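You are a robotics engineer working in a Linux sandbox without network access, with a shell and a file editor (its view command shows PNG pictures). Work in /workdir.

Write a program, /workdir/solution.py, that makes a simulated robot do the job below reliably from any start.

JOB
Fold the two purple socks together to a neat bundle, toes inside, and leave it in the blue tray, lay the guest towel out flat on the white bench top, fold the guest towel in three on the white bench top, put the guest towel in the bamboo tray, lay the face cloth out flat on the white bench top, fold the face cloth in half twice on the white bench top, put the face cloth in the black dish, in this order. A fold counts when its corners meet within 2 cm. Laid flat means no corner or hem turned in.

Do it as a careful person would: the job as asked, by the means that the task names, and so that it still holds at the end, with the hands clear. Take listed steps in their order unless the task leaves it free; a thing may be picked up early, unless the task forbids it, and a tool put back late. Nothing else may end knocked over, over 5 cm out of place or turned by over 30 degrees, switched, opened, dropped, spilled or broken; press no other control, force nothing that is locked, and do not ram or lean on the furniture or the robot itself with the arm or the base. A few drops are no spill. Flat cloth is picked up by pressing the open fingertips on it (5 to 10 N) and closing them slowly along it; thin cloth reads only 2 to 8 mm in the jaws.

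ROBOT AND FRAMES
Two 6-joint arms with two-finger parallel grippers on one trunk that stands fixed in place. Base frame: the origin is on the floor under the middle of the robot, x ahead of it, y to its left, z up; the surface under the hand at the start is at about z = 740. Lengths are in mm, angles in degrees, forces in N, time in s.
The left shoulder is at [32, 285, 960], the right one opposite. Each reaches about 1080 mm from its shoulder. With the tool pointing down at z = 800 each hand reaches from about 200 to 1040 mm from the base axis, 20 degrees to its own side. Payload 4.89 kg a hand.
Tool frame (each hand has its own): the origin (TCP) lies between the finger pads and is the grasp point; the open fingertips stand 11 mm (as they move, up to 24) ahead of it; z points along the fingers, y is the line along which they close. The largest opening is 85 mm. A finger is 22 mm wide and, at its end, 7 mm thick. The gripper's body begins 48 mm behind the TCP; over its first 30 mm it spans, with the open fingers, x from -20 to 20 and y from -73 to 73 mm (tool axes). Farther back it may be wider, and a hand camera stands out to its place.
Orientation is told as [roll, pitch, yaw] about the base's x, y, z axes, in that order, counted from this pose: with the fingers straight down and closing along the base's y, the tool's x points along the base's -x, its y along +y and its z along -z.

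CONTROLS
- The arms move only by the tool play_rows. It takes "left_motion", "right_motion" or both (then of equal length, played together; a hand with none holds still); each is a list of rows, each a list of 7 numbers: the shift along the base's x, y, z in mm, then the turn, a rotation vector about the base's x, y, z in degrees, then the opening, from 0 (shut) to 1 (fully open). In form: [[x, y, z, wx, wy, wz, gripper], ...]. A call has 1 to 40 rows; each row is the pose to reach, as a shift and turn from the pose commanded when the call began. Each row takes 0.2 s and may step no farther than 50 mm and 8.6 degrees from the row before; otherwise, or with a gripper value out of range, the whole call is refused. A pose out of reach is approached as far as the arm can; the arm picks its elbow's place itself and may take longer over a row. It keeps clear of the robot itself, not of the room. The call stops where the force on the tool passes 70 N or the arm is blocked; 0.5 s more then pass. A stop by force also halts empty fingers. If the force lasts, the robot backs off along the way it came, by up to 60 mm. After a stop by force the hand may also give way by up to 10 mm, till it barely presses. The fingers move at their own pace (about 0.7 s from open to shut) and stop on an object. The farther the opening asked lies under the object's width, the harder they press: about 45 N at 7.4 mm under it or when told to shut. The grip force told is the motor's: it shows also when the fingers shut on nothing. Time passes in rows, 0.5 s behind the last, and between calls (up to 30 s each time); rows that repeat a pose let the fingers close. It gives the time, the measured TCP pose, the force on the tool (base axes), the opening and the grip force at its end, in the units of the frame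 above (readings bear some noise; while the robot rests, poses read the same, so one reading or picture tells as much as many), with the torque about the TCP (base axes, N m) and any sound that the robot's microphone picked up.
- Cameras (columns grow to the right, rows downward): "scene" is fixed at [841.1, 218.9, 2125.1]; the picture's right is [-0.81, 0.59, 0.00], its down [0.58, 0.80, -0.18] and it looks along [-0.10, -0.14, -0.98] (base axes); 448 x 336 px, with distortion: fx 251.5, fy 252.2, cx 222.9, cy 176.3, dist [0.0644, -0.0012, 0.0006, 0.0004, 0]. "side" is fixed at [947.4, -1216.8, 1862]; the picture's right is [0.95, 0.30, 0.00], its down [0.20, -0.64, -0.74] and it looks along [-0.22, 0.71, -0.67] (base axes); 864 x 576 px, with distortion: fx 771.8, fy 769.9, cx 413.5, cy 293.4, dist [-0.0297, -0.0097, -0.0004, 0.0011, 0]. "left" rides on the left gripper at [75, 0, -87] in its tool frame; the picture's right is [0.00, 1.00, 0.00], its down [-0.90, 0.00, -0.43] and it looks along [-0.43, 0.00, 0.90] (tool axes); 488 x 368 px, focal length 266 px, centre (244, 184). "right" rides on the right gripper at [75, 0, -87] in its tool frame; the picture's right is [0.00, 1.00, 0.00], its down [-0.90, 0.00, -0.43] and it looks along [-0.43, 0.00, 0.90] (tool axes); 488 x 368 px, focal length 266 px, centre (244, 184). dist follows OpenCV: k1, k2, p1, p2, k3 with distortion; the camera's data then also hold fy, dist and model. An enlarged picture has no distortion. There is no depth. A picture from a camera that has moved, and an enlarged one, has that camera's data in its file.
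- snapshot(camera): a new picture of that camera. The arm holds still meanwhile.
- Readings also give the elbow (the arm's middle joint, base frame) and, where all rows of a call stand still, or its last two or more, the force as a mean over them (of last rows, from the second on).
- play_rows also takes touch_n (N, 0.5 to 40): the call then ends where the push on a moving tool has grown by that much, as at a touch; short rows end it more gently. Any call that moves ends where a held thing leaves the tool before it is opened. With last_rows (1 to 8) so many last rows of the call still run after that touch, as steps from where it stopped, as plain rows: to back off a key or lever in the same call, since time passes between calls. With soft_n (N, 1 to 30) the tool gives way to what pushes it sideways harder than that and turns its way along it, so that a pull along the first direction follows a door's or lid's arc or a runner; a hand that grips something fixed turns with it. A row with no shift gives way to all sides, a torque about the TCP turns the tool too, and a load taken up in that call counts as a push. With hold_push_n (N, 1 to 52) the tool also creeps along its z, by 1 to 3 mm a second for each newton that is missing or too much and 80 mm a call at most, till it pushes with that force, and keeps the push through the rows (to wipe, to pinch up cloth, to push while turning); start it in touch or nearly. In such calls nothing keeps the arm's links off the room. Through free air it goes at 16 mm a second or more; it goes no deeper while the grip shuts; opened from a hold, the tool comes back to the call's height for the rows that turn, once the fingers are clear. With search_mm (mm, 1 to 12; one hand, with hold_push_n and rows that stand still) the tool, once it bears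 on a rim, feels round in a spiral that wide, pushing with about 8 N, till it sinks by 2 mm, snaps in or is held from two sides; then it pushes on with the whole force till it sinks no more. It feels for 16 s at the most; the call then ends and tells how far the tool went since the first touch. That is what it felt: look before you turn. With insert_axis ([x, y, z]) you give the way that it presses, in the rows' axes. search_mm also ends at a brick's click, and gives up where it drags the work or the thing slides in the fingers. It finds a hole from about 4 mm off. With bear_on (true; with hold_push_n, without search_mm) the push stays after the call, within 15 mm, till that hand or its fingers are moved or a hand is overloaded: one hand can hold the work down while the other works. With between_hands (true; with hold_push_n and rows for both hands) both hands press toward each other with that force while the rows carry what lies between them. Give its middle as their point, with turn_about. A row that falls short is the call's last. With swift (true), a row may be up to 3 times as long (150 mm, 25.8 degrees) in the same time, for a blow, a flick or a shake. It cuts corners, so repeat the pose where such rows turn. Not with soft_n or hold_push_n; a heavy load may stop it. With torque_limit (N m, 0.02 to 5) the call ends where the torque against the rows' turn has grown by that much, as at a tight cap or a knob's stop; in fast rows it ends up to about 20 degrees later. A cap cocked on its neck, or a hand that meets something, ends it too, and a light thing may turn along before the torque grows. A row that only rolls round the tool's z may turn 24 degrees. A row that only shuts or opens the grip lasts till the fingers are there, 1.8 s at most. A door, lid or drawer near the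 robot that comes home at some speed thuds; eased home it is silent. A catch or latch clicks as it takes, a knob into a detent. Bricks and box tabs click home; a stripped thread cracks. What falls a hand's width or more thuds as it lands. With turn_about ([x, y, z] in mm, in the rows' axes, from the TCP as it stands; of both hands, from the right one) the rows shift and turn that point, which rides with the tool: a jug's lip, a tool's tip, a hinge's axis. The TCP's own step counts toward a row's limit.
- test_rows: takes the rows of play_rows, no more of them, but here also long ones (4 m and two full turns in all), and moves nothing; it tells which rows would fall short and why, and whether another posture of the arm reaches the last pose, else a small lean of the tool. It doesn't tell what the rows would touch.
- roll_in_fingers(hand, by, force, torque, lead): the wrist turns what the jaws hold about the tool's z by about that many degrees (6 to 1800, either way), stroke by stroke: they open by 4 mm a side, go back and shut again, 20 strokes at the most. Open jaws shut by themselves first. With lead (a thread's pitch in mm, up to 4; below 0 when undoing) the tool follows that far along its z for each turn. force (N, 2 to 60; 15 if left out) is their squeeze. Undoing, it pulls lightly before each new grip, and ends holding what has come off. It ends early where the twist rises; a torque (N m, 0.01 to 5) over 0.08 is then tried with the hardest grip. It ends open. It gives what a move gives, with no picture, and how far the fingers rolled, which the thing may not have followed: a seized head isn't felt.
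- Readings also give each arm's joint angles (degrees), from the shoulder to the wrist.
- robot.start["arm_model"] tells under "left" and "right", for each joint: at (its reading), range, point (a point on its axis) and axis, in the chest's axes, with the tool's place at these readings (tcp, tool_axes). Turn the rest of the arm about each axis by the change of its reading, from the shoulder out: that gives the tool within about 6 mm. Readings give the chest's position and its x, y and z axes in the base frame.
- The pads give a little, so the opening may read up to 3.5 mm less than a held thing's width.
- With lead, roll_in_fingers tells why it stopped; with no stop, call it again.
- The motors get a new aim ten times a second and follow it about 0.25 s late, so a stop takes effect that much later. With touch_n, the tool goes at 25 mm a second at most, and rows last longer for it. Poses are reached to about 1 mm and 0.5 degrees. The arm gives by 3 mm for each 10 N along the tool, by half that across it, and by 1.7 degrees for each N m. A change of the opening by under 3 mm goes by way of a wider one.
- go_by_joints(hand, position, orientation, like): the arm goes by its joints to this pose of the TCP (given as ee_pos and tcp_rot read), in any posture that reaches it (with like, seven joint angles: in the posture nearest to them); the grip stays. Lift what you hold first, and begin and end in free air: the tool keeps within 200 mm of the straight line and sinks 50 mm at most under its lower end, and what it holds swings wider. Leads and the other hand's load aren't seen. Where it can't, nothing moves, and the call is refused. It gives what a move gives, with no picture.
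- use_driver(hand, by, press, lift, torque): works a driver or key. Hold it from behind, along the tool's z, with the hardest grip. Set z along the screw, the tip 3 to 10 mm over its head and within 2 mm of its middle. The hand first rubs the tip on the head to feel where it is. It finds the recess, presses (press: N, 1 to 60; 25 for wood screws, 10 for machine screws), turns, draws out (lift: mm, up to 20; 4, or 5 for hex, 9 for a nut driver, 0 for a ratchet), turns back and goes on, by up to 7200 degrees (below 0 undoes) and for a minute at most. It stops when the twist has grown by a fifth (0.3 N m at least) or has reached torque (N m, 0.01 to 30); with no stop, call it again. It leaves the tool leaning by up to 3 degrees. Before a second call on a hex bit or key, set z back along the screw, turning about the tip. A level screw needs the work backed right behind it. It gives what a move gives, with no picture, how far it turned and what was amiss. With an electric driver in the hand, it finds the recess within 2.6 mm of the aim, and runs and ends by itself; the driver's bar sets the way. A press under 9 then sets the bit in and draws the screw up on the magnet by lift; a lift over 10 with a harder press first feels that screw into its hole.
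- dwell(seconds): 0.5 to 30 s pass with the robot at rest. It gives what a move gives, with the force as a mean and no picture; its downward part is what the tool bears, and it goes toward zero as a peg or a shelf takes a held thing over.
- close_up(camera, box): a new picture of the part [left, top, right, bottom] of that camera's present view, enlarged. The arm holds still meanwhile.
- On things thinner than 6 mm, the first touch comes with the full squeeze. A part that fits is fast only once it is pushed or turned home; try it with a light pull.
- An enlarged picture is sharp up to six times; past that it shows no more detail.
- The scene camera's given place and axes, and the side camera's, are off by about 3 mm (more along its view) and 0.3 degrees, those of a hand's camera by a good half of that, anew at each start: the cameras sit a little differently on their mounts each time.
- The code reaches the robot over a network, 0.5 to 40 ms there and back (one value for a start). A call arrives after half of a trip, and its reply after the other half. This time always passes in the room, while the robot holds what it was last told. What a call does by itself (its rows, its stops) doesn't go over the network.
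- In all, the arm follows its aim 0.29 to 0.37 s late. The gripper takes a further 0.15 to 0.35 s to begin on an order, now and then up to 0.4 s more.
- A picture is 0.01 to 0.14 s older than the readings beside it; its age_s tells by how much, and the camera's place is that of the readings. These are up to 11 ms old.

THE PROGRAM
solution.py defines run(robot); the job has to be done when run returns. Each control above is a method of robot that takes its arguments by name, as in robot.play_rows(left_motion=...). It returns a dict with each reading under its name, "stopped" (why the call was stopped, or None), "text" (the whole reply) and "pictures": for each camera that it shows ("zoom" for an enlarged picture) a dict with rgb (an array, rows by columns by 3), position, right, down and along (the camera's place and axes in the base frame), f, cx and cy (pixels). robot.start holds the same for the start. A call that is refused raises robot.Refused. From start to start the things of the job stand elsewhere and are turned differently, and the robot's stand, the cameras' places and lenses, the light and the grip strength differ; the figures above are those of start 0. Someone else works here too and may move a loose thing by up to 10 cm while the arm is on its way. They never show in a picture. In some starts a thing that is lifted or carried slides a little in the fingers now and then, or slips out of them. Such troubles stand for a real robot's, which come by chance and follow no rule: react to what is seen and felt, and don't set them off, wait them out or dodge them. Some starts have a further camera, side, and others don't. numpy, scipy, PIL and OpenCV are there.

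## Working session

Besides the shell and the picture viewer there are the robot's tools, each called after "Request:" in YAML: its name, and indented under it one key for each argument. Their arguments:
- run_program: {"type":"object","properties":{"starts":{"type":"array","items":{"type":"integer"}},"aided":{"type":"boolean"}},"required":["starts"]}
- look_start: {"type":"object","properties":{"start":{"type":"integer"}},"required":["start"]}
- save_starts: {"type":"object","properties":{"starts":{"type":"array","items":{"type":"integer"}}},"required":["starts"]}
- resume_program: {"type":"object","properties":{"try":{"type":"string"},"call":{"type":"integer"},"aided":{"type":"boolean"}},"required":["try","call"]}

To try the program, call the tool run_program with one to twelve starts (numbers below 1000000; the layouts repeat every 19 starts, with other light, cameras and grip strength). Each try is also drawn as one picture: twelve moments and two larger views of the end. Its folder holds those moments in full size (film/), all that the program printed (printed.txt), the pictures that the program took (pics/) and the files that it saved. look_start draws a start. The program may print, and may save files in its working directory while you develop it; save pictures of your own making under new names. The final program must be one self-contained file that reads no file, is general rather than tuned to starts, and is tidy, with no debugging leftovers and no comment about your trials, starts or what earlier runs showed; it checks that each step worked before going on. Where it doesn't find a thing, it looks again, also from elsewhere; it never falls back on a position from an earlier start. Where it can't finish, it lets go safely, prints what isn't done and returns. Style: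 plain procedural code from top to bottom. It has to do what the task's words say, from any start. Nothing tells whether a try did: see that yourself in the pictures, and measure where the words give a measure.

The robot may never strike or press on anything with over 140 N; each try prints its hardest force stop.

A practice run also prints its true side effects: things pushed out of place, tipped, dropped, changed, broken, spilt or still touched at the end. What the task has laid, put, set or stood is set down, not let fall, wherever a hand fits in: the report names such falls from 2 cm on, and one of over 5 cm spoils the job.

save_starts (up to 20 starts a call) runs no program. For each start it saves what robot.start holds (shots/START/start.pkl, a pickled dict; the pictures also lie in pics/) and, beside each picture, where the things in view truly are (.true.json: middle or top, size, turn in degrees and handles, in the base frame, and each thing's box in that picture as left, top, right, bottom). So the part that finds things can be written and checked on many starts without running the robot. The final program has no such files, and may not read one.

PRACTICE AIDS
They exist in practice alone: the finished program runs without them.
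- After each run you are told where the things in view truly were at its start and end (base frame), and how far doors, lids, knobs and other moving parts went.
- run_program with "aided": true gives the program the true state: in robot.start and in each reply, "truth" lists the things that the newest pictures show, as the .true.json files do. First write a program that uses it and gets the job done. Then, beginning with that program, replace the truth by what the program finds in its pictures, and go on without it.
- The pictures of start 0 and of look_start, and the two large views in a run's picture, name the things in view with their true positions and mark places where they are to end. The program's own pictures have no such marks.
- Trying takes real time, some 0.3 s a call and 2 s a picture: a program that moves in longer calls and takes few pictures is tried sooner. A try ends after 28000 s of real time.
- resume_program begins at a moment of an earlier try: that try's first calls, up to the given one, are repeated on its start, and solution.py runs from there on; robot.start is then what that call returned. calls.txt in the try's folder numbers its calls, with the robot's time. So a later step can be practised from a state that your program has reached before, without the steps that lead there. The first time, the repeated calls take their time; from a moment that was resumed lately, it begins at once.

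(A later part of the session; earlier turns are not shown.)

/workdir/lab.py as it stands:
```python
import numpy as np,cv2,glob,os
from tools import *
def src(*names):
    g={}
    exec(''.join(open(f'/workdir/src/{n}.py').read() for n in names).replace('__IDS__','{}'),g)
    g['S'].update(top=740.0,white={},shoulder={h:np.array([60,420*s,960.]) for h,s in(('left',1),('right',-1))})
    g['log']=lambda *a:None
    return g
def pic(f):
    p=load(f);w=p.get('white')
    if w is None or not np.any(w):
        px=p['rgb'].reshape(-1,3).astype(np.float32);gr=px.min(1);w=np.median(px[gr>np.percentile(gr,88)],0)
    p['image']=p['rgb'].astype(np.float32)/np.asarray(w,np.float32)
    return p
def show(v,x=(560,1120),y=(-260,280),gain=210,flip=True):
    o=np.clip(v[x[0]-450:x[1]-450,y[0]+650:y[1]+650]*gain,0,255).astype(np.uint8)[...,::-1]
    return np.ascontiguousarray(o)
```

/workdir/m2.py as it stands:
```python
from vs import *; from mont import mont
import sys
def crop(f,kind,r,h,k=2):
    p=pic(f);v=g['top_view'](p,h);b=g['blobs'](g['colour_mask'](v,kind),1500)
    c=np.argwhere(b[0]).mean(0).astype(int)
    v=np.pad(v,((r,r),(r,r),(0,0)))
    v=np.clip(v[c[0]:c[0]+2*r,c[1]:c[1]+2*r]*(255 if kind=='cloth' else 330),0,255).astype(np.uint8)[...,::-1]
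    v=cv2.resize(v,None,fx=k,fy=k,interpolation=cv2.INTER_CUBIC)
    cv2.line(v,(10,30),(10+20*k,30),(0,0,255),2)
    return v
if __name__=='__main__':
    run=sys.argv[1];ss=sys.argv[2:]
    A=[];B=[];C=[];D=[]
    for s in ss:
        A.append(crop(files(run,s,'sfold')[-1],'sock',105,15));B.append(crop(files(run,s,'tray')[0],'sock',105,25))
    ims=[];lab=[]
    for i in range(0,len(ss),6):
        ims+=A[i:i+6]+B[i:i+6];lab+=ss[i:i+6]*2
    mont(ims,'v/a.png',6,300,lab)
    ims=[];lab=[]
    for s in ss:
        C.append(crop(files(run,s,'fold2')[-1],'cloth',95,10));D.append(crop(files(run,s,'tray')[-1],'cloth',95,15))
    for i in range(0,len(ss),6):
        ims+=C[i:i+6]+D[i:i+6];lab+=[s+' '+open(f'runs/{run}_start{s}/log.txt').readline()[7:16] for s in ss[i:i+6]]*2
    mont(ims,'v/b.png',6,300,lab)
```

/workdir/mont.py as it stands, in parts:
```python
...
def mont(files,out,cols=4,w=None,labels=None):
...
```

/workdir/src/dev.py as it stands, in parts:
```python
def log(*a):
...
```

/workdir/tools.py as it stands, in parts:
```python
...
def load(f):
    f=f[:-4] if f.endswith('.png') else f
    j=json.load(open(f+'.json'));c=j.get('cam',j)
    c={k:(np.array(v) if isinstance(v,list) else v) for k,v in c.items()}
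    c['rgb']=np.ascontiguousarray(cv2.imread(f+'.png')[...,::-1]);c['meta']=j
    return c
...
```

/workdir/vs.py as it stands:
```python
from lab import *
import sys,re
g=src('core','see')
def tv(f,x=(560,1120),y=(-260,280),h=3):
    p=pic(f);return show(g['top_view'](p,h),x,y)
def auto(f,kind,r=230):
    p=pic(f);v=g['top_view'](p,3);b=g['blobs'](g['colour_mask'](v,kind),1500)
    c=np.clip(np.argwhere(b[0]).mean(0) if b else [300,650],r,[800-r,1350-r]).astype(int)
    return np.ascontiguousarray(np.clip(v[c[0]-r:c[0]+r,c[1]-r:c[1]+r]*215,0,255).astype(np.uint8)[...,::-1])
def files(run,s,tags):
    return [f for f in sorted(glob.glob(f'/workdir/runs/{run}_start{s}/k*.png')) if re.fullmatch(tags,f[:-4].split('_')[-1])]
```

Request:
run_program:
  starts: [200,201,202,203,204,205,206,207,208,209,210,211]
  aided: true

```text
start 200: the program ran to its end; ended at 575 s after 253 calls; force stops 0; side effects: none; picture: runs/014_start200/film.png
truly, at the start (base frame, mm): sock tray top [696.0, 509.0, 745.0], turned -89.0 degrees; purple sock middle [718.0, 24.0, 742.0]; purple sock middle [879.0, -26.0, 743.0]; guest towel middle [730.0, -438.0, 777.0]; white bench top top [938.0, 33.0, 740.0], turned -90.0 degrees; bath tray top [932.0, 426.0, 745.0], turned -94.0 degrees; face cloth middle [846.0, -424.0, 767.0]; cloth dish top [708.0, 313.0, 745.0], turned -90.0 degrees; black dish middle [708.0, 313.0, 751.0], turned -90.0 degrees; brown laundry basket middle [764.0, -381.0, 772.0], turned -90.0 degrees; blue tray middle [696.0, 509.0, 756.0], turned -89.0 degrees
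truly, at the end (base frame, mm): sock tray top [696.0, 509.0, 745.0], turned -89.0 degrees; purple sock middle [682.0, 489.0, 764.0]; purple sock middle [692.0, 505.0, 765.0]; guest towel middle [938.0, 422.0, 754.0]; white bench top top [938.0, 33.0, 740.0], turned -90.0 degrees; bath tray top [932.0, 426.0, 745.0], turned -94.0 degrees; face cloth middle [706.0, 311.0, 757.0]; cloth dish top [708.0, 313.0, 745.0], turned -90.0 degrees; black dish middle [708.0, 313.0, 751.0], turned -90.0 degrees; brown laundry basket middle [764.0, -381.0, 772.0], turned -90.0 degrees; blue tray middle [696.0, 509.0, 756.0], turned -89.0 degrees; bamboo tray middle [932.0, 426.0, 753.0], turned -94.0 degrees; room door lever middle [399.0, 672.0, 1021.0], turned to -0.0 degrees (shut 0.0, open 40.0)
truly, parts that move: room door lever turns from 0 (shut) to 40 (open) degrees: -0 at the start, -0 to -0 on the way, -0 at the end
Done.

start 201: the program ran to its end; ended at 591 s after 257 calls; force stops 0; side effects: none; picture: runs/014_start201/film.png
truly, at the start (base frame, mm): sock tray top [717.0, 513.0, 745.0], turned -91.0 degrees; purple sock middle [928.0, 5.0, 743.0]; purple sock middle [669.0, -10.0, 742.0]; guest towel middle [772.0, -436.0, 777.0]; white bench top top [938.0, 33.0, 740.0], turned -90.0 degrees; bath tray top [937.0, 405.0, 745.0], turned -86.0 degrees; face cloth middle [889.0, -429.0, 767.0]; cloth dish top [708.0, 313.0, 745.0], turned -90.0 degrees; brown laundry basket middle [809.0, -382.0, 772.0], turned -93.0 degrees; black dish middle [708.0, 313.0, 751.0], turned -90.0 degrees
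truly, at the end (base frame, mm): sock tray top [717.0, 513.0, 745.0], turned -91.0 degrees; purple sock middle [729.0, 506.0, 759.0]; purple sock middle [737.0, 507.0, 760.0]; guest towel middle [954.0, 409.0, 755.0]; white bench top top [938.0, 33.0, 740.0], turned -90.0 degrees; bath tray top [937.0, 405.0, 745.0], turned -86.0 degrees; face cloth middle [715.0, 309.0, 758.0]; cloth dish top [708.0, 313.0, 745.0], turned -90.0 degrees; black dish middle [708.0, 313.0, 751.0], turned -90.0 degrees; brown laundry basket middle [809.0, -382.0, 772.0], turned -93.0 degrees; blue tray middle [717.0, 513.0, 756.0], turned -91.0 degrees; bamboo tray middle [937.0, 405.0, 753.0], turned -86.0 degrees; room door lever middle [399.0, 672.0, 1021.0], turned to -0.0 degrees (shut 0.0, open 40.0)
truly, parts that move: room door lever turns from 0 (shut) to 40 (open) degrees: -0 at the start, -0 to -0 on the way, -0 at the end
Done.

start 202: the program ran to its end; ended at 874 s after 381 calls; force stops 0; side effects: none; picture: runs/014_start202/film.png
truly, at the start (base frame, mm): sock tray top [709.0, 521.0, 745.0], turned -88.0 degrees; purple sock middle [718.0, -9.0, 742.0]; purple sock middle [878.0, -24.0, 743.0]; guest towel middle [772.0, -435.0, 777.0]; white bench top top [938.0, 33.0, 740.0], turned -90.0 degrees; bath tray top [939.0, 398.0, 745.0], turned -87.0 degrees; face cloth middle [888.0, -416.0, 767.0]; cloth dish top [708.0, 313.0, 745.0], turned -90.0 degrees; brown laundry basket middle [803.0, -377.0, 772.0], turned -87.0 degrees; black dish middle [708.0, 313.0, 751.0], turned -90.0 degrees
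truly, at the end (base frame, mm): sock tray top [709.0, 521.0, 745.0], turned -88.0 degrees; purple sock middle [721.0, 521.0, 759.0]; purple sock middle [710.0, 523.0, 760.0]; guest towel middle [929.0, 398.0, 755.0]; white bench top top [938.0, 33.0, 740.0], turned -90.0 degrees; bath tray top [939.0, 398.0, 745.0], turned -87.0 degrees; face cloth middle [708.0, 313.0, 758.0]; cloth dish top [709.0, 319.0, 745.0], turned -89.0 degrees; black dish middle [709.0, 319.0, 751.0], turned -89.0 degrees; brown laundry basket middle [803.0, -378.0, 772.0], turned -87.0 degrees; blue tray middle [709.0, 521.0, 756.0], turned -88.0 degrees; bamboo tray middle [939.0, 398.0, 753.0], turned -87.0 degrees; room door lever middle [399.0, 672.0, 1021.0], turned to -0.0 degrees (shut 0.0, open 40.0)
truly, parts that move: room door lever turns from 0 (shut) to 40 (open) degrees: -0 at the start, -0 to -0 on the way, -0 at the end
Done.

start 203: the program ran to its end; ended at 1173 s after 490 calls; force stops 0; side effects: linen basket was pushed out of place; picture: runs/014_start203/film.png
truly, at the start (base frame, mm): sock tray top [689.0, 521.0, 745.0], turned -87.0 degrees; purple sock middle [717.0, -2.0, 742.0]; purple sock middle [928.0, 7.0, 742.0]; guest towel middle [782.0, -427.0, 777.0]; white bench top top [938.0, 33.0, 740.0], turned -90.0 degrees; bath tray top [931.0, 438.0, 745.0], turned -93.0 degrees; face cloth middle [899.0, -416.0, 767.0]; cloth dish top [708.0, 313.0, 745.0], turned -90.0 degrees; brown laundry basket middle [818.0, -372.0, 772.0], turned -92.0 degrees; black dish middle [708.0, 313.0, 751.0], turned -90.0 degrees; blue tray middle [689.0, 521.0, 756.0], turned -87.0 degrees
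truly, at the end (base frame, mm): sock tray top [689.0, 521.0, 745.0], turned -87.0 degrees; purple sock middle [666.0, 505.0, 760.0]; purple sock middle [692.0, 517.0, 762.0]; guest towel middle [925.0, 428.0, 754.0]; white bench top top [938.0, 33.0, 740.0], turned -90.0 degrees; bath tray top [931.0, 438.0, 745.0], turned -93.0 degrees; face cloth middle [827.0, 4.0, 743.0]; cloth dish top [708.0, 313.0, 745.0], turned -90.0 degrees; black dish middle [708.0, 313.0, 751.0], turned -90.0 degrees; brown laundry basket middle [833.0, -421.0, 772.0], turned -89.0 degrees; blue tray middle [689.0, 521.0, 756.0], turned -87.0 degrees; bamboo tray middle [931.0, 438.0, 753.0], turned -93.0 degrees; room door lever middle [399.0, 672.0, 1021.0], turned to -0.0 degrees (shut 0.0, open 40.0)
truly, parts that move: room door lever turns from 0 (shut) to 40 (open) degrees: -0 at the start, -0 to -0 on the way, -0 at the end
Not done: the face cloth folded in the black dish - it does not lie flat

start 204: the program ran to its end; ended at 824 s after 363 calls; force stops 0; side effects: none; picture: runs/014_start204/film.png
truly, at the start (base frame, mm): sock tray top [698.0, 507.0, 745.0], turned -87.0 degrees; purple sock middle [878.0, 13.0, 742.0]; purple sock middle [718.0, -3.0, 743.0]; guest towel middle [749.0, -432.0, 777.0]; white bench top top [938.0, 33.0, 740.0], turned -90.0 degrees; bath tray top [943.0, 436.0, 745.0], turned -92.0 degrees; face cloth middle [867.0, -425.0, 767.0]; cloth dish top [708.0, 313.0, 745.0], turned -90.0 degrees; brown laundry basket middle [787.0, -377.0, 772.0], turned -94.0 degrees; black dish middle [708.0, 313.0, 751.0], turned -90.0 degrees
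truly, at the end (base frame, mm): sock tray top [698.0, 507.0, 745.0], turned -87.0 degrees; purple sock middle [683.0, 504.0, 759.0]; purple sock middle [729.0, 498.0, 763.0]; guest towel middle [941.0, 444.0, 754.0]; white bench top top [938.0, 33.0, 740.0], turned -90.0 degrees; bath tray top [943.0, 436.0, 745.0], turned -92.0 degrees; face cloth middle [708.0, 312.0, 757.0]; cloth dish top [708.0, 313.0, 745.0], turned -90.0 degrees; black dish middle [708.0, 313.0, 751.0], turned -90.0 degrees; brown laundry basket middle [788.0, -385.0, 772.0], turned -92.0 degrees; blue tray middle [698.0, 507.0, 756.0], turned -87.0 degrees; bamboo tray middle [943.0, 436.0, 753.0], turned -92.0 degrees; room door lever middle [399.0, 672.0, 1021.0], turned to -0.0 degrees (shut 0.0, open 40.0)
truly, parts that move: room door lever turns from 0 (shut) to 40 (open) degrees: -0 at the start, -0 to -0 on the way, -0 at the end
Done.

start 205: the program ran to its end; ended at 875 s after 368 calls; force stops 0; side effects: none; picture: runs/014_start205/film.png
truly, at the start (base frame, mm): sock tray top [716.0, 532.0, 745.0], turned -90.0 degrees; purple sock middle [669.0, -16.0, 742.0]; purple sock middle [928.0, -7.0, 742.0]; guest towel middle [753.0, -437.0, 777.0]; white bench top top [938.0, 33.0, 740.0], turned -90.0 degrees; bath tray top [938.0, 401.0, 745.0], turned -94.0 degrees; face cloth middle [869.0, -415.0, 767.0]; cloth dish top [708.0, 313.0, 745.0], turned -90.0 degrees; black dish middle [708.0, 313.0, 751.0], turned -90.0 degrees; brown laundry basket middle [784.0, -378.0, 772.0], turned -86.0 degrees
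truly, at the end (base frame, mm): sock tray top [716.0, 532.0, 745.0], turned -90.0 degrees; purple sock middle [705.0, 520.0, 764.0]; purple sock middle [706.0, 521.0, 762.0]; guest towel middle [946.0, 402.0, 754.0]; white bench top top [938.0, 33.0, 740.0], turned -90.0 degrees; bath tray top [938.0, 401.0, 745.0], turned -94.0 degrees; face cloth middle [713.0, 316.0, 758.0]; cloth dish top [708.0, 313.0, 745.0], turned -90.0 degrees; black dish middle [708.0, 313.0, 751.0], turned -90.0 degrees; brown laundry basket middle [784.0, -378.0, 772.0], turned -86.0 degrees; blue tray middle [716.0, 532.0, 756.0], turned -90.0 degrees; bamboo tray middle [938.0, 401.0, 753.0], turned -94.0 degrees; room door lever middle [399.0, 672.0, 1021.0], turned to -0.0 degrees (shut 0.0, open 40.0)
truly, parts that move: room door lever turns from 0 (shut) to 40 (open) degrees: -0 at the start, -0 to -0 on the way, -0 at the end
Done.

start 206: the program ran to its end; ended at 749 s after 319 calls; force stops 0; side effects: none; picture: runs/014_start206/film.png
truly, at the start (base frame, mm): sock tray top [722.0, 517.0, 745.0], turned -86.0 degrees; purple sock middle [927.0, 9.0, 742.0]; purple sock middle [718.0, -11.0, 742.0]; guest towel middle [846.0, -449.0, 777.0]; white bench top top [938.0, 33.0, 740.0], turned -90.0 degrees; bath tray top [947.0, 399.0, 745.0], turned -88.0 degrees; face cloth middle [963.0, -436.0, 767.0]; cloth dish top [708.0, 313.0, 745.0], turned -90.0 degrees; brown laundry basket middle [881.0, -393.0, 772.0], turned -91.0 degrees; black dish middle [708.0, 313.0, 751.0], turned -90.0 degrees
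truly, at the end (base frame, mm): sock tray top [722.0, 517.0, 745.0], turned -86.0 degrees; purple sock middle [726.0, 524.0, 765.0]; purple sock middle [732.0, 520.0, 767.0]; guest towel middle [958.0, 409.0, 755.0]; white bench top top [938.0, 33.0, 740.0], turned -90.0 degrees; bath tray top [947.0, 399.0, 745.0], turned -88.0 degrees; face cloth middle [711.0, 314.0, 758.0]; cloth dish top [708.0, 313.0, 745.0], turned -90.0 degrees; black dish middle [708.0, 313.0, 751.0], turned -90.0 degrees; blue tray middle [722.0, 517.0, 756.0], turned -86.0 degrees; brown laundry basket middle [881.0, -393.0, 772.0], turned -91.0 degrees; bamboo tray middle [947.0, 399.0, 753.0], turned -88.0 degrees; room door lever middle [399.0, 672.0, 1021.0], turned to -0.0 degrees (shut 0.0, open 40.0)
truly, parts that move: room door lever turns from 0 (shut) to 40 (open) degrees: -0 at the start, -0 to -0 on the way, -0 at the end
Done.

start 207: the program ran to its end; ended at 477 s after 212 calls; force stops 0; side effects: none; picture: runs/014_start207/film.png
truly, at the start (base frame, mm): sock tray top [708.0, 508.0, 745.0], turned -90.0 degrees; purple sock middle [880.0, -2.0, 742.0]; purple sock middle [717.0, 21.0, 743.0]; guest towel middle [773.0, -430.0, 777.0]; white bench top top [938.0, 33.0, 740.0], turned -90.0 degrees; bath tray top [945.0, 424.0, 745.0], turned -88.0 degrees; face cloth middle [889.0, -412.0, 767.0]; cloth dish top [710.0, 314.0, 745.0], turned -90.0 degrees; black dish middle [710.0, 314.0, 751.0], turned -90.0 degrees; brown laundry basket middle [805.0, -372.0, 772.0], turned -88.0 degrees; blue tray middle [708.0, 508.0, 756.0], turned -90.0 degrees
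truly, at the end (base frame, mm): sock tray top [708.0, 508.0, 745.0], turned -90.0 degrees; purple sock middle [717.0, 493.0, 760.0]; purple sock middle [733.0, 496.0, 760.0]; guest towel middle [961.0, 427.0, 755.0]; white bench top top [938.0, 33.0, 740.0], turned -90.0 degrees; bath tray top [945.0, 424.0, 745.0], turned -88.0 degrees; face cloth middle [713.0, 316.0, 758.0]; cloth dish top [711.0, 322.0, 745.0], turned -90.0 degrees; black dish middle [711.0, 322.0, 751.0], turned -90.0 degrees; brown laundry basket middle [805.0, -372.0, 772.0], turned -88.0 degrees; blue tray middle [708.0, 508.0, 756.0], turned -90.0 degrees; bamboo tray middle [945.0, 424.0, 753.0], turned -88.0 degrees; room door lever middle [399.0, 672.0, 1021.0], turned to -0.0 degrees (shut 0.0, open 40.0)
truly, parts that move: room door lever turns from 0 (shut) to 40 (open) degrees: -0 at the start, -0 to -0 on the way, -0 at the end
Done.

start 208: the program ran to its end; ended at 653 s after 272 calls; force stops 0; side effects: none; picture: runs/014_start208/film.png
truly, at the start (base frame, mm): sock tray top [709.0, 518.0, 745.0], turned -99.0 degrees; purple sock middle [669.0, 4.0, 742.0]; purple sock middle [928.0, 5.0, 742.0]; guest towel middle [744.0, -442.0, 777.0]; white bench top top [938.0, 33.0, 740.0], turned -90.0 degrees; bath tray top [936.0, 402.0, 745.0], turned -92.0 degrees; face cloth middle [860.0, -422.0, 767.0]; cloth dish top [708.0, 313.0, 745.0], turned -90.0 degrees; black dish middle [708.0, 313.0, 751.0], turned -90.0 degrees; brown laundry basket middle [775.0, -384.0, 772.0], turned -87.0 degrees; blue tray middle [709.0, 518.0, 756.0], turned -99.0 degrees
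truly, at the end (base frame, mm): sock tray top [709.0, 518.0, 745.0], turned -99.0 degrees; purple sock middle [696.0, 515.0, 761.0]; purple sock middle [707.0, 516.0, 760.0]; guest towel middle [937.0, 417.0, 755.0]; white bench top top [938.0, 33.0, 740.0], turned -90.0 degrees; bath tray top [936.0, 402.0, 745.0], turned -92.0 degrees; face cloth middle [704.0, 316.0, 757.0]; cloth dish top [708.0, 313.0, 745.0], turned -90.0 degrees; black dish middle [708.0, 313.0, 751.0], turned -90.0 degrees; brown laundry basket middle [775.0, -384.0, 772.0], turned -87.0 degrees; blue tray middle [709.0, 518.0, 756.0], turned -99.0 degrees; bamboo tray middle [936.0, 402.0, 753.0], turned -92.0 degrees; room door lever middle [399.0, 672.0, 1021.0], turned to -0.0 degrees (shut 0.0, open 40.0)
truly, parts that move: room door lever turns from 0 (shut) to 40 (open) degrees: -0 at the start, -0 to -0 on the way, -0 at the end
Done.

start 209: the program ran to its end; ended at 705 s after 300 calls; force stops 0; side effects: none; picture: runs/014_start209/film.png
truly, at the start (base frame, mm): sock tray top [717.0, 523.0, 745.0], turned -87.0 degrees; purple sock middle [669.0, -16.0, 742.0]; purple sock middle [927.0, -29.0, 742.0]; guest towel middle [737.0, -423.0, 777.0]; white bench top top [938.0, 33.0, 740.0], turned -90.0 degrees; bath tray top [941.0, 442.0, 745.0], turned -89.0 degrees; face cloth middle [853.0, -410.0, 767.0]; cloth dish top [708.0, 313.0, 745.0], turned -90.0 degrees; brown laundry basket middle [771.0, -367.0, 772.0], turned -90.0 degrees; black dish middle [708.0, 313.0, 751.0], turned -90.0 degrees
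truly, at the end (base frame, mm): sock tray top [717.0, 523.0, 745.0], turned -87.0 degrees; purple sock middle [726.0, 523.0, 764.0]; purple sock middle [729.0, 522.0, 762.0]; guest towel middle [957.0, 449.0, 754.0]; white bench top top [938.0, 33.0, 740.0], turned -90.0 degrees; bath tray top [941.0, 442.0, 745.0], turned -89.0 degrees; face cloth middle [714.0, 312.0, 758.0]; cloth dish top [708.0, 313.0, 745.0], turned -90.0 degrees; black dish middle [708.0, 313.0, 751.0], turned -90.0 degrees; brown laundry basket middle [771.0, -367.0, 772.0], turned -90.0 degrees; blue tray middle [717.0, 523.0, 756.0], turned -87.0 degrees; bamboo tray middle [941.0, 442.0, 753.0], turned -89.0 degrees; room door lever middle [399.0, 672.0, 1021.0], turned to -0.0 degrees (shut 0.0, open 40.0)
truly, parts that move: room door lever turns from 0 (shut) to 40 (open) degrees: -0 at the start, -0 to -0 on the way, -0 at the end
Done.

start 210: the program ran to its end; ended at 1068 s after 448 calls; force stops 0; side effects: bed sock on the floor; bed sock on the floor; picture: runs/014_start210/film.png
truly, at the start (base frame, mm): sock tray top [703.0, 524.0, 745.0], turned -86.0 degrees; purple sock middle [668.0, -38.0, 742.0]; purple sock middle [927.0, -12.0, 742.0]; guest towel middle [737.0, -440.0, 777.0]; white bench top top [938.0, 33.0, 740.0], turned -90.0 degrees; bath tray top [949.0, 407.0, 745.0], turned -86.0 degrees; face cloth middle [854.0, -431.0, 767.0]; cloth dish top [708.0, 313.0, 745.0], turned -90.0 degrees; brown laundry basket middle [774.0, -385.0, 772.0], turned -93.0 degrees; black dish middle [708.0, 313.0, 751.0], turned -90.0 degrees
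truly, at the end (base frame, mm): sock tray top [703.0, 524.0, 745.0], turned -86.0 degrees; purple sock middle [605.0, 76.0, 6.0]; purple sock middle [591.0, 110.0, 21.0]; guest towel middle [737.0, -440.0, 777.0]; white bench top top [938.0, 33.0, 740.0], turned -90.0 degrees; bath tray top [949.0, 407.0, 745.0], turned -86.0 degrees; face cloth middle [854.0, -431.0, 767.0]; cloth dish top [704.0, 322.0, 745.0], turned -93.0 degrees; black dish middle [704.0, 322.0, 751.0], turned -93.0 degrees; brown laundry basket middle [774.0, -385.0, 772.0], turned -93.0 degrees; blue tray middle [703.0, 524.0, 756.0], turned -86.0 degrees; bamboo tray middle [949.0, 407.0, 753.0], turned -86.0 degrees; room door lever middle [399.0, 672.0, 1021.0], turned to -0.0 degrees (shut 0.0, open 40.0)
truly, parts that move: room door lever turns from 0 (shut) to 40 (open) degrees: -0 at the start, -0 to -0 on the way, -0 at the end
solution.py:807: RuntimeWarning: Mean of empty slice.
  end, back = (points[np.abs(run - run.max() + by) < 6].mean(0) for by in (3, 50))
  ret = um.true_divide(
Not done: the socks bundled in the blue tray, the guest towel folded in the bamboo tray, the face cloth folded in the black dish - cannot find the sock

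start 211: the program ran to its end; ended at 563 s after 255 calls; force stops 0; side effects: none; picture: runs/014_start211/film.png
truly, at the start (base frame, mm): sock tray top [708.0, 523.0, 745.0], turned -92.0 degrees; purple sock middle [928.0, -9.0, 742.0]; purple sock middle [718.0, 14.0, 742.0]; guest towel middle [757.0, -446.0, 777.0]; white bench top top [938.0, 33.0, 740.0], turned -90.0 degrees; bath tray top [935.0, 418.0, 745.0], turned -87.0 degrees; face cloth middle [873.0, -430.0, 767.0]; cloth dish top [708.0, 313.0, 745.0], turned -90.0 degrees; black dish middle [708.0, 313.0, 751.0], turned -90.0 degrees; brown laundry basket middle [790.0, -389.0, 772.0], turned -89.0 degrees
truly, at the end (base frame, mm): sock tray top [708.0, 523.0, 745.0], turned -92.0 degrees; purple sock middle [717.0, 515.0, 761.0]; purple sock middle [718.0, 515.0, 761.0]; guest towel middle [936.0, 431.0, 754.0]; white bench top top [938.0, 33.0, 740.0], turned -90.0 degrees; bath tray top [935.0, 418.0, 745.0], turned -87.0 degrees; face cloth middle [710.0, 315.0, 757.0]; cloth dish top [708.0, 313.0, 745.0], turned -90.0 degrees; black dish middle [708.0, 313.0, 751.0], turned -90.0 degrees; brown laundry basket middle [790.0, -389.0, 772.0], turned -89.0 degrees; blue tray middle [708.0, 523.0, 756.0], turned -92.0 degrees; bamboo tray middle [935.0, 418.0, 753.0], turned -87.0 degrees; room door lever middle [399.0, 672.0, 1021.0], turned to -0.0 degrees (shut 0.0, open 40.0)
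truly, parts that move: room door lever turns from 0 (shut) to 40 (open) degrees: -0 at the start, -0 to -0 on the way, -0 at the end
Done.
```

```bash
cd /workdir; for s in 200 201 202 203 204 205 206 207 208 209 210 211; do echo "== $s $(head -1 runs/014_start$s/log.txt | cut -c7-)"; grep -E "STEP|RETRY|FLAT|DROP|STOP" runs/014_start$s/log.txt | sed -E 's/s\/[0-9]+:/:/; s/STEP the (\w+).*/STEP \1/; s/RETRY //' | uniq -f1 | cut -c1-50 | tr '\n' '|' | cut -c1-900; echo; grep -E "BOX" runs/014_start$s/log.txt | sed -E 's/.*BOX (\w+) .*\]\]\] (\[[^]]*\]).*/\1\2/' | tr '\n' ' '; echo; done
```

```text
== 200 {over: 0, high: 70, ahead: 0, lax: 1, most: 15, drop: right, at: 1}
21: DROPPED|158: STEP socks|323: FLAT|400: STEP guest|506: FLAT|573: STEP face|

fold1[286.0, 288.1] fold2[145.7, 288.8] tray[148.8, 286.4] fold1[138.2, 278.3] fold2[140.7, 143.2] tray[140.3, 147.1] 
== 201 {over: 4, high: 70, ahead: 0, lax: 1, most: 15, drop: right, at: 1}
21: DROPPED|127: STEP socks|317: FLAT|396: STEP guest|522: FLAT|589: STEP face|

fold1[288.4, 287.1] fold2[150.5, 285.6] tray[148.0, 287.3] fold1[137.0, 278.4] fold2[137.0, 145.6] tray[140.4, 149.9] 
== 202 {over: 0, high: 70, ahead: 0, lax: 1, most: 15, drop: , at: 2}
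110: STEP socks|239: the cloth slipped|453: FLAT|534: STEP guest|654: the next corner does not show|762:    STOP stopped in row 4 (right hand): the he|762: the cloth slipped or the arm was stopped|804: FLAT|872: STEP face|

fold1[274.1, 283.2] fold2[141.4, 286.0] tray[137.7, 285.8] fold1[134.9, 273.2] fold2[137.0, 137.1] tray[142.6, 139.7] 
== 203 {over: 0, high: 45, ahead: 25, lax: 1, most: 15, drop: left, at: 1}
21: DROPPED|93: the bundle has come apart|126: the fingers did not get the cloth|481: the socks do not lie on each other|664: STEP socks|994: FLAT|1074: STEP guest|1168: it does not lie flat|1173: STEP face|

fold1[284.9, 286.0] fold2[145.8, 286.7] tray[149.0, 286.0] 
== 204 {over: 0, high: 45, ahead: 25, lax: 1, most: 15, drop: both, at: 3}
22: DROPPED|22: the sock slipped or the arms were stopped|133: STEP socks|332: no corner came to hand|428:    STOP stopped in row 4 (right hand): the he|428: the cloth slipped or the arm was stopped|546: FLAT|627: STEP guest|752: FLAT|822: STEP face|

fold1[285.6, 283.7] fold2[146.0, 284.7] tray[142.1, 286.4] fold1[136.8, 276.4] fold2[139.9, 138.2] tray[143.0, 144.0] 
== 205 {over: 4, high: 45, ahead: 25, lax: 1, most: 15, drop: , at: 3}
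106: STEP socks|441: FLAT|473: the fingers did not get the cloth|556: FLAT|638: STEP guest|804: FLAT|873: STEP face|

fold1[282.9, 287.7] fold1[285.4, 285.9] fold2[150.6, 287.0] tray[149.4, 289.7] fold1[135.6, 277.3] fold2[138.9, 145.1] tray[139.3, 150.0] 
== 206 {over: -5, high: 45, ahead: 25, lax: 1, most: 15, drop: both, at: 3}
22: DROPPED|22: the sock slipped or the arms were stopped|130: STEP socks|413: FLAT|492: STEP guest|590:    STOP stopped in row 17 (left hand): the he|590: the cloth slipped or the arm was stopped|678: FLAT|747: STEP face|

fold1[284.4, 284.0] fold2[149.9, 283.9] tray[149.1, 282.8] fold1[135.5, 273.8] fold2[138.6, 138.7] tray[140.4, 141.6] 
== 207 {over: 0, high: 45, ahead: 25, lax: 1, most: 15, drop: , at: 3}
102: STEP socks|245: FLAT|324: STEP guest|404: FLAT|475: STEP face|

fold1[285.3, 287.9] fold2[145.4, 290.1] tray[143.9, 290.4] fold1[138.0, 276.0] fold2[136.9, 144.4] tray[145.0, 146.5] 
== 208 {over: 0, high: 70, ahead: 0, lax: 1, most: 15, drop: , at: 2}
88: STEP socks|330: FLAT|406: STEP guest|584: FLAT|651: STEP face|

fold1[274.0, 285.0] fold2[144.8, 288.1] tray[145.2, 286.3] fold1[136.6, 279.2] fold2[137.1, 139.5] tray[140.8, 148.2] 
== 209 {over: -5, high: 45, ahead: 25, lax: 1, most: 15, drop: , at: 1}
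91: STEP socks|300: FLAT|379: STEP guest|633: FLAT|703: STEP face|

fold1[286.9, 284.7] fold2[149.4, 285.7] tray[144.3, 283.3] fold1[140.0, 278.0] fold2[138.0, 135.1] tray[139.0, 140.0] 
== 210 {over: 0, high: 45, ahead: 25, lax: 1, most: 15, drop: right, at: 2}
22: DROPPED|104: the bundle has come apart|406: the socks do not lie on each other|580: the bundle has come apart|949: the socks are not on the bench|965: cannot find the sock|1068: STEP socks|


== 211 {over: 0, high: 70, ahead: 0, lax: 1, most: 15, drop: , at: 1}
92: STEP socks|136: the fingers did not get the cloth|262: FLAT|341: STEP guest|451:    STOP stopped in row 8 (right hand): the he|451: the cloth slipped or the arm was stopped|493: FLAT|561: STEP face|

fold1[278.2, 286.5] fold2[149.1, 286.2] tray[152.0, 289.1] fold1[136.6, 276.0] fold2[138.1, 138.6] tray[138.8, 142.6] 
```

```bash
cd /workdir && cat > t.py <<'E'
from vs import *; from mont import mont
ims=[];lab=[]
ss=[200,201,202,204,205,206,207,208,209,211]
def br(f):
    m=cv2.imread(f).astype(float);return np.clip(m*235/np.percentile(m[...,2],90),0,255).astype(np.uint8)
for part in (ss[:5],ss[5:]):
  for tag in ('corner','dcorner'):
    for s in part:
        f=files('014',s,tag)[-1];ims.append(br(f));lab.append(f'{s} '+open(f'runs/014_start{s}/log.txt').readline()[7:36])
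print(ims[0].shape)
mont(ims,'v/a.png',5,400,lab)
E
python t.py
```

```text
(368, 488, 3)
```

View /workdir/v/a.png

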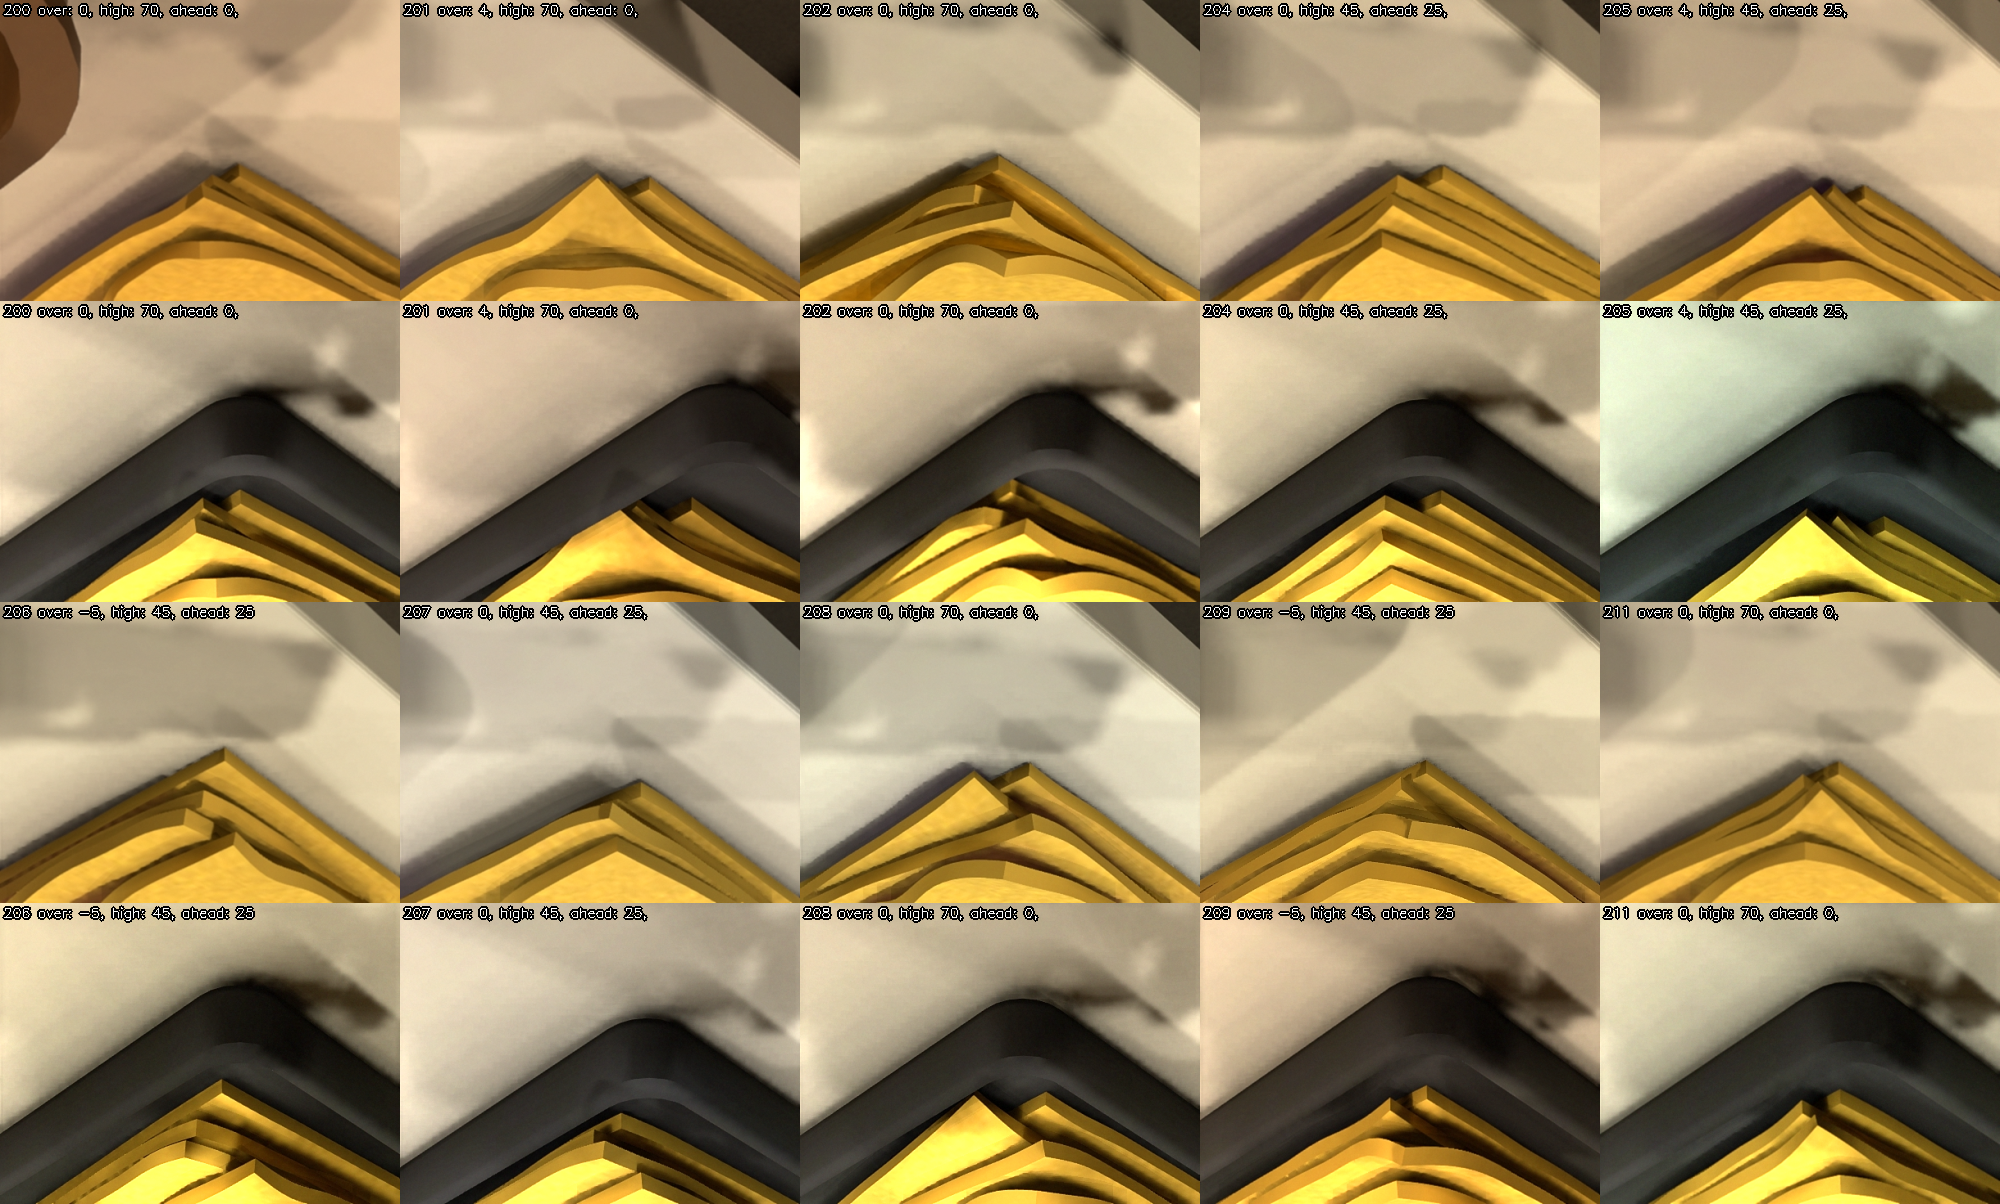

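```bash
cd /workdir && cat > m3.py <<'E'
from vs import *; from mont import mont
from m2 import crop
import sys
run=sys.argv[1];ss=sys.argv[2:];ims=[];lab=[]
for i in range(0,len(ss),5):
  for tag,h in (('fold2',10),('tray',15)):
    for s in ss[i:i+5]:
        ims.append(crop(files(run,s,tag)[-1],'cloth',90,h,3));lab.append(f'{s} '+open(f'runs/{run}_start{s}/log.txt').readline()[7:36])
mont(ims,'v/a.png',5,400,lab)
E
python m3.py 014 200 201 202 204 205 206 207 208 209 211
```

```text
(no output)
```

View /workdir/v/a.png

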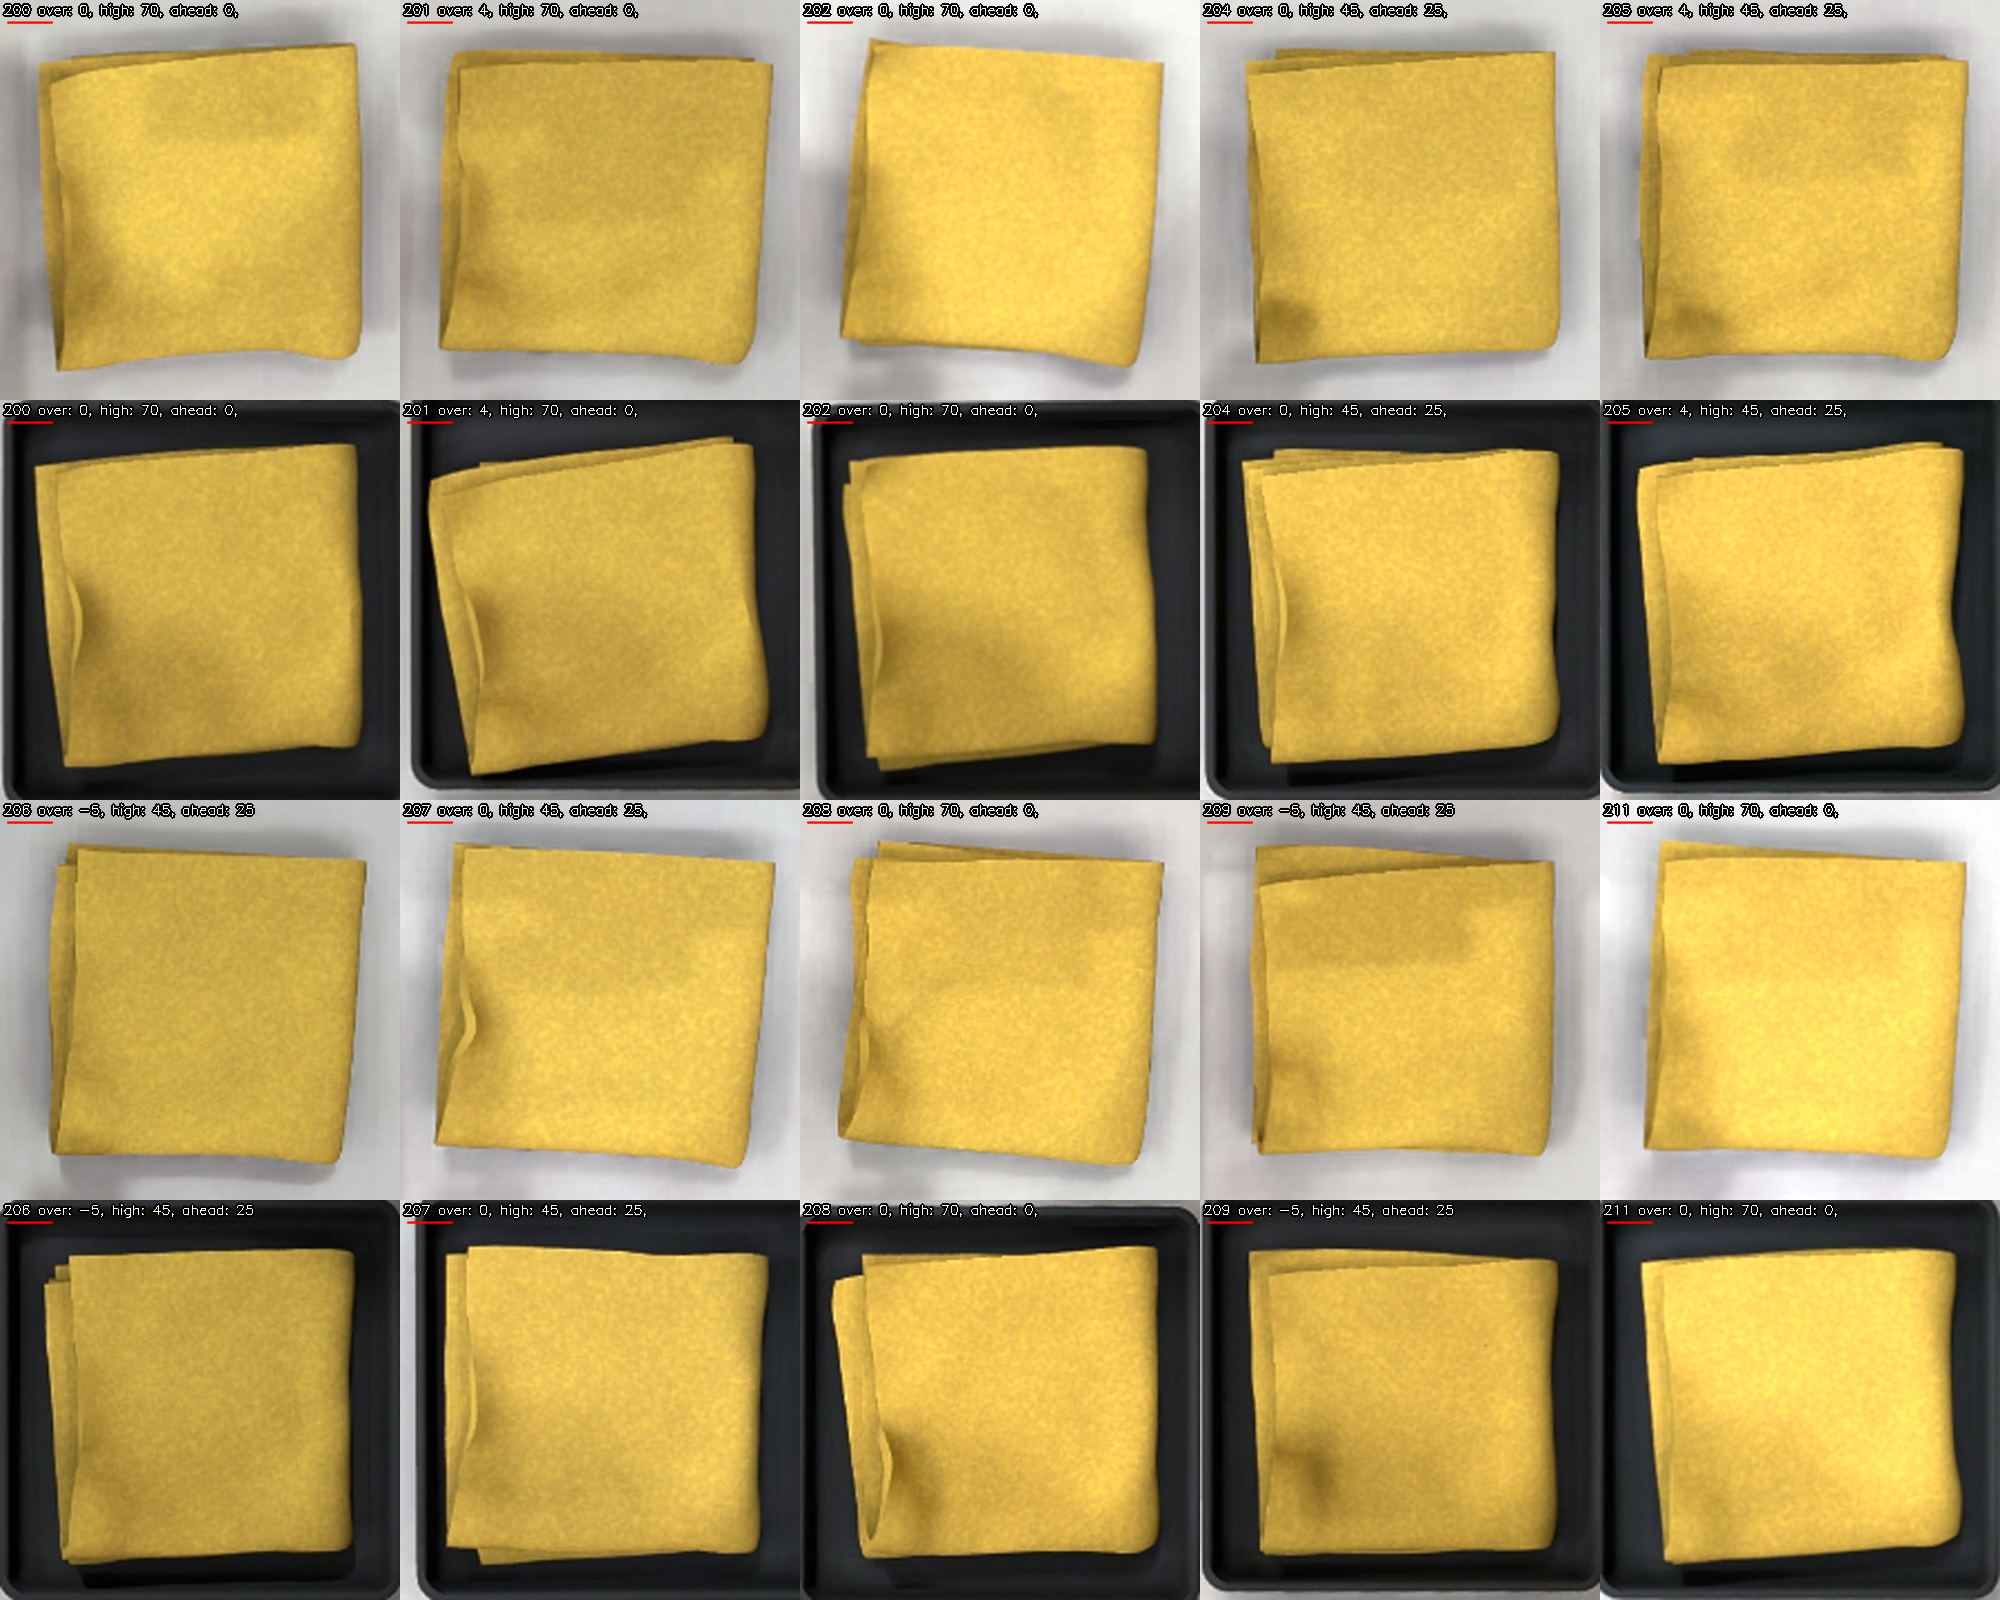

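```bash
cd /workdir && grep -E "basket \{|STEP|RETRY" runs/014_start203/log.txt | cut -c1-120; grep -E "basket \{|STEP|RETRY" runs/014_start204/log.txt | cut -c1-120; python - <<'E'
import json,glob
for s in (203,204):
    last=None
    for f in sorted(glob.glob(f'runs/014_start{s}/k*.json')):
        j=json.load(open(f))
        for t in j['truth'] or []:
            if 'basket' in t['name']:
                m=t.get('middle')
                if m!=last: print(s,f.split('/')[-1],j['t'],m)
                last=m
E
```

```text
2s/6: basket {middle: [818.0, -373.0], turn: -1.5, mirror: 1, share: 1.0}
93s/640: RETRY the bundle has come apart
100s/654: basket {middle: [818.0, -372.0], turn: -1.5, mirror: 1, share: 1.0}
126s/774: RETRY the fingers did not get the cloth
132s/786: basket {middle: [818.0, -372.0], turn: -1.5, mirror: 1, share: 1.0}
158s/887: RETRY the fingers did not get the cloth
164s/900: basket {middle: [818.0, -373.0], turn: -1.5, mirror: 1, share: 1.0}
191s/1008: RETRY the fingers did not get the cloth
197s/1019: basket {middle: [818.0, -372.0], turn: -1.5, mirror: 1, share: 1.0}
231s/1163: RETRY the fingers did not get the cloth
237s/1173: basket {middle: [818.0, -372.0], turn: -1.5, mirror: 1, share: 1.0}
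481s/2393: RETRY the socks do not lie on each other
486s/2403: basket {middle: [831.0, -421.0], turn: 0.8, mirror: 1, share: 0.9}
664s/3243: STEP the socks bundled in the blue tray None
667s/3250: basket {middle: [831.0, -421.0], turn: 0.8, mirror: 1, share: 0.9}
1074s/4579: STEP the guest towel folded in the bamboo tray None
1076s/4584: basket {middle: [832.0, -422.0], turn: 1.5, mirror: 1, share: 1.0}
1168s/4885: RETRY it does not lie flat
1173s/4891: STEP the face cloth folded in the black dish it does not lie flat
2s/7: basket {middle: [785.0, -377.0], turn: -4.0, mirror: 1, share: 1.0}
22s/129: RETRY the sock slipped or the arms were stopped
33s/148: basket {middle: [784.0, -377.0], turn: -4.0, mirror: 1, share: 1.0}
133s/900: STEP the socks bundled in the blue tray None
137s/907: basket {middle: [785.0, -377.0], turn: -4.0, mirror: 1, share: 0.9}
332s/1816: RETRY no corner came to hand
342s/1843: basket {middle: [785.0, -377.0], turn: -4.0, mirror: 1, share: 1.0}
428s/2208: RETRY the cloth slipped or the arm was stopped
436s/2221: basket {middle: [785.0, -377.0], turn: -4.0, mirror: 1, share: 1.0}
627s/2934: STEP the guest towel folded in the bamboo tray None
630s/2939: basket {middle: [785.0, -377.0], turn: -4.0, mirror: 1, share: 1.0}
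822s/3449: STEP the face cloth folded in the black dish None
```

```bash
cd /workdir && cat > t.py <<'E'
from vs import *; from mont import mont
ims=[];lab=[]
for s in (200,201,203,204,206,210):
    fs=files('014',s,'socks|sfold')[1:6]
    fs=fs+[fs[-1]]*(5-len(fs))
    for f in fs:
        ims.append(tv(f,(560,1080),(-260,280),3));lab.append(f'{s} '+f.split('/')[-1][:-4])
    from m2 import crop
    t=files('014',s,'tray')
    ims.append(crop(t[0],'sock',105,25) if s!=210 else ims[-1]*0);lab.append('tray')
mont(ims,'v/a.png',6,290,lab)
E
python t.py
```

```text
(no output)
```

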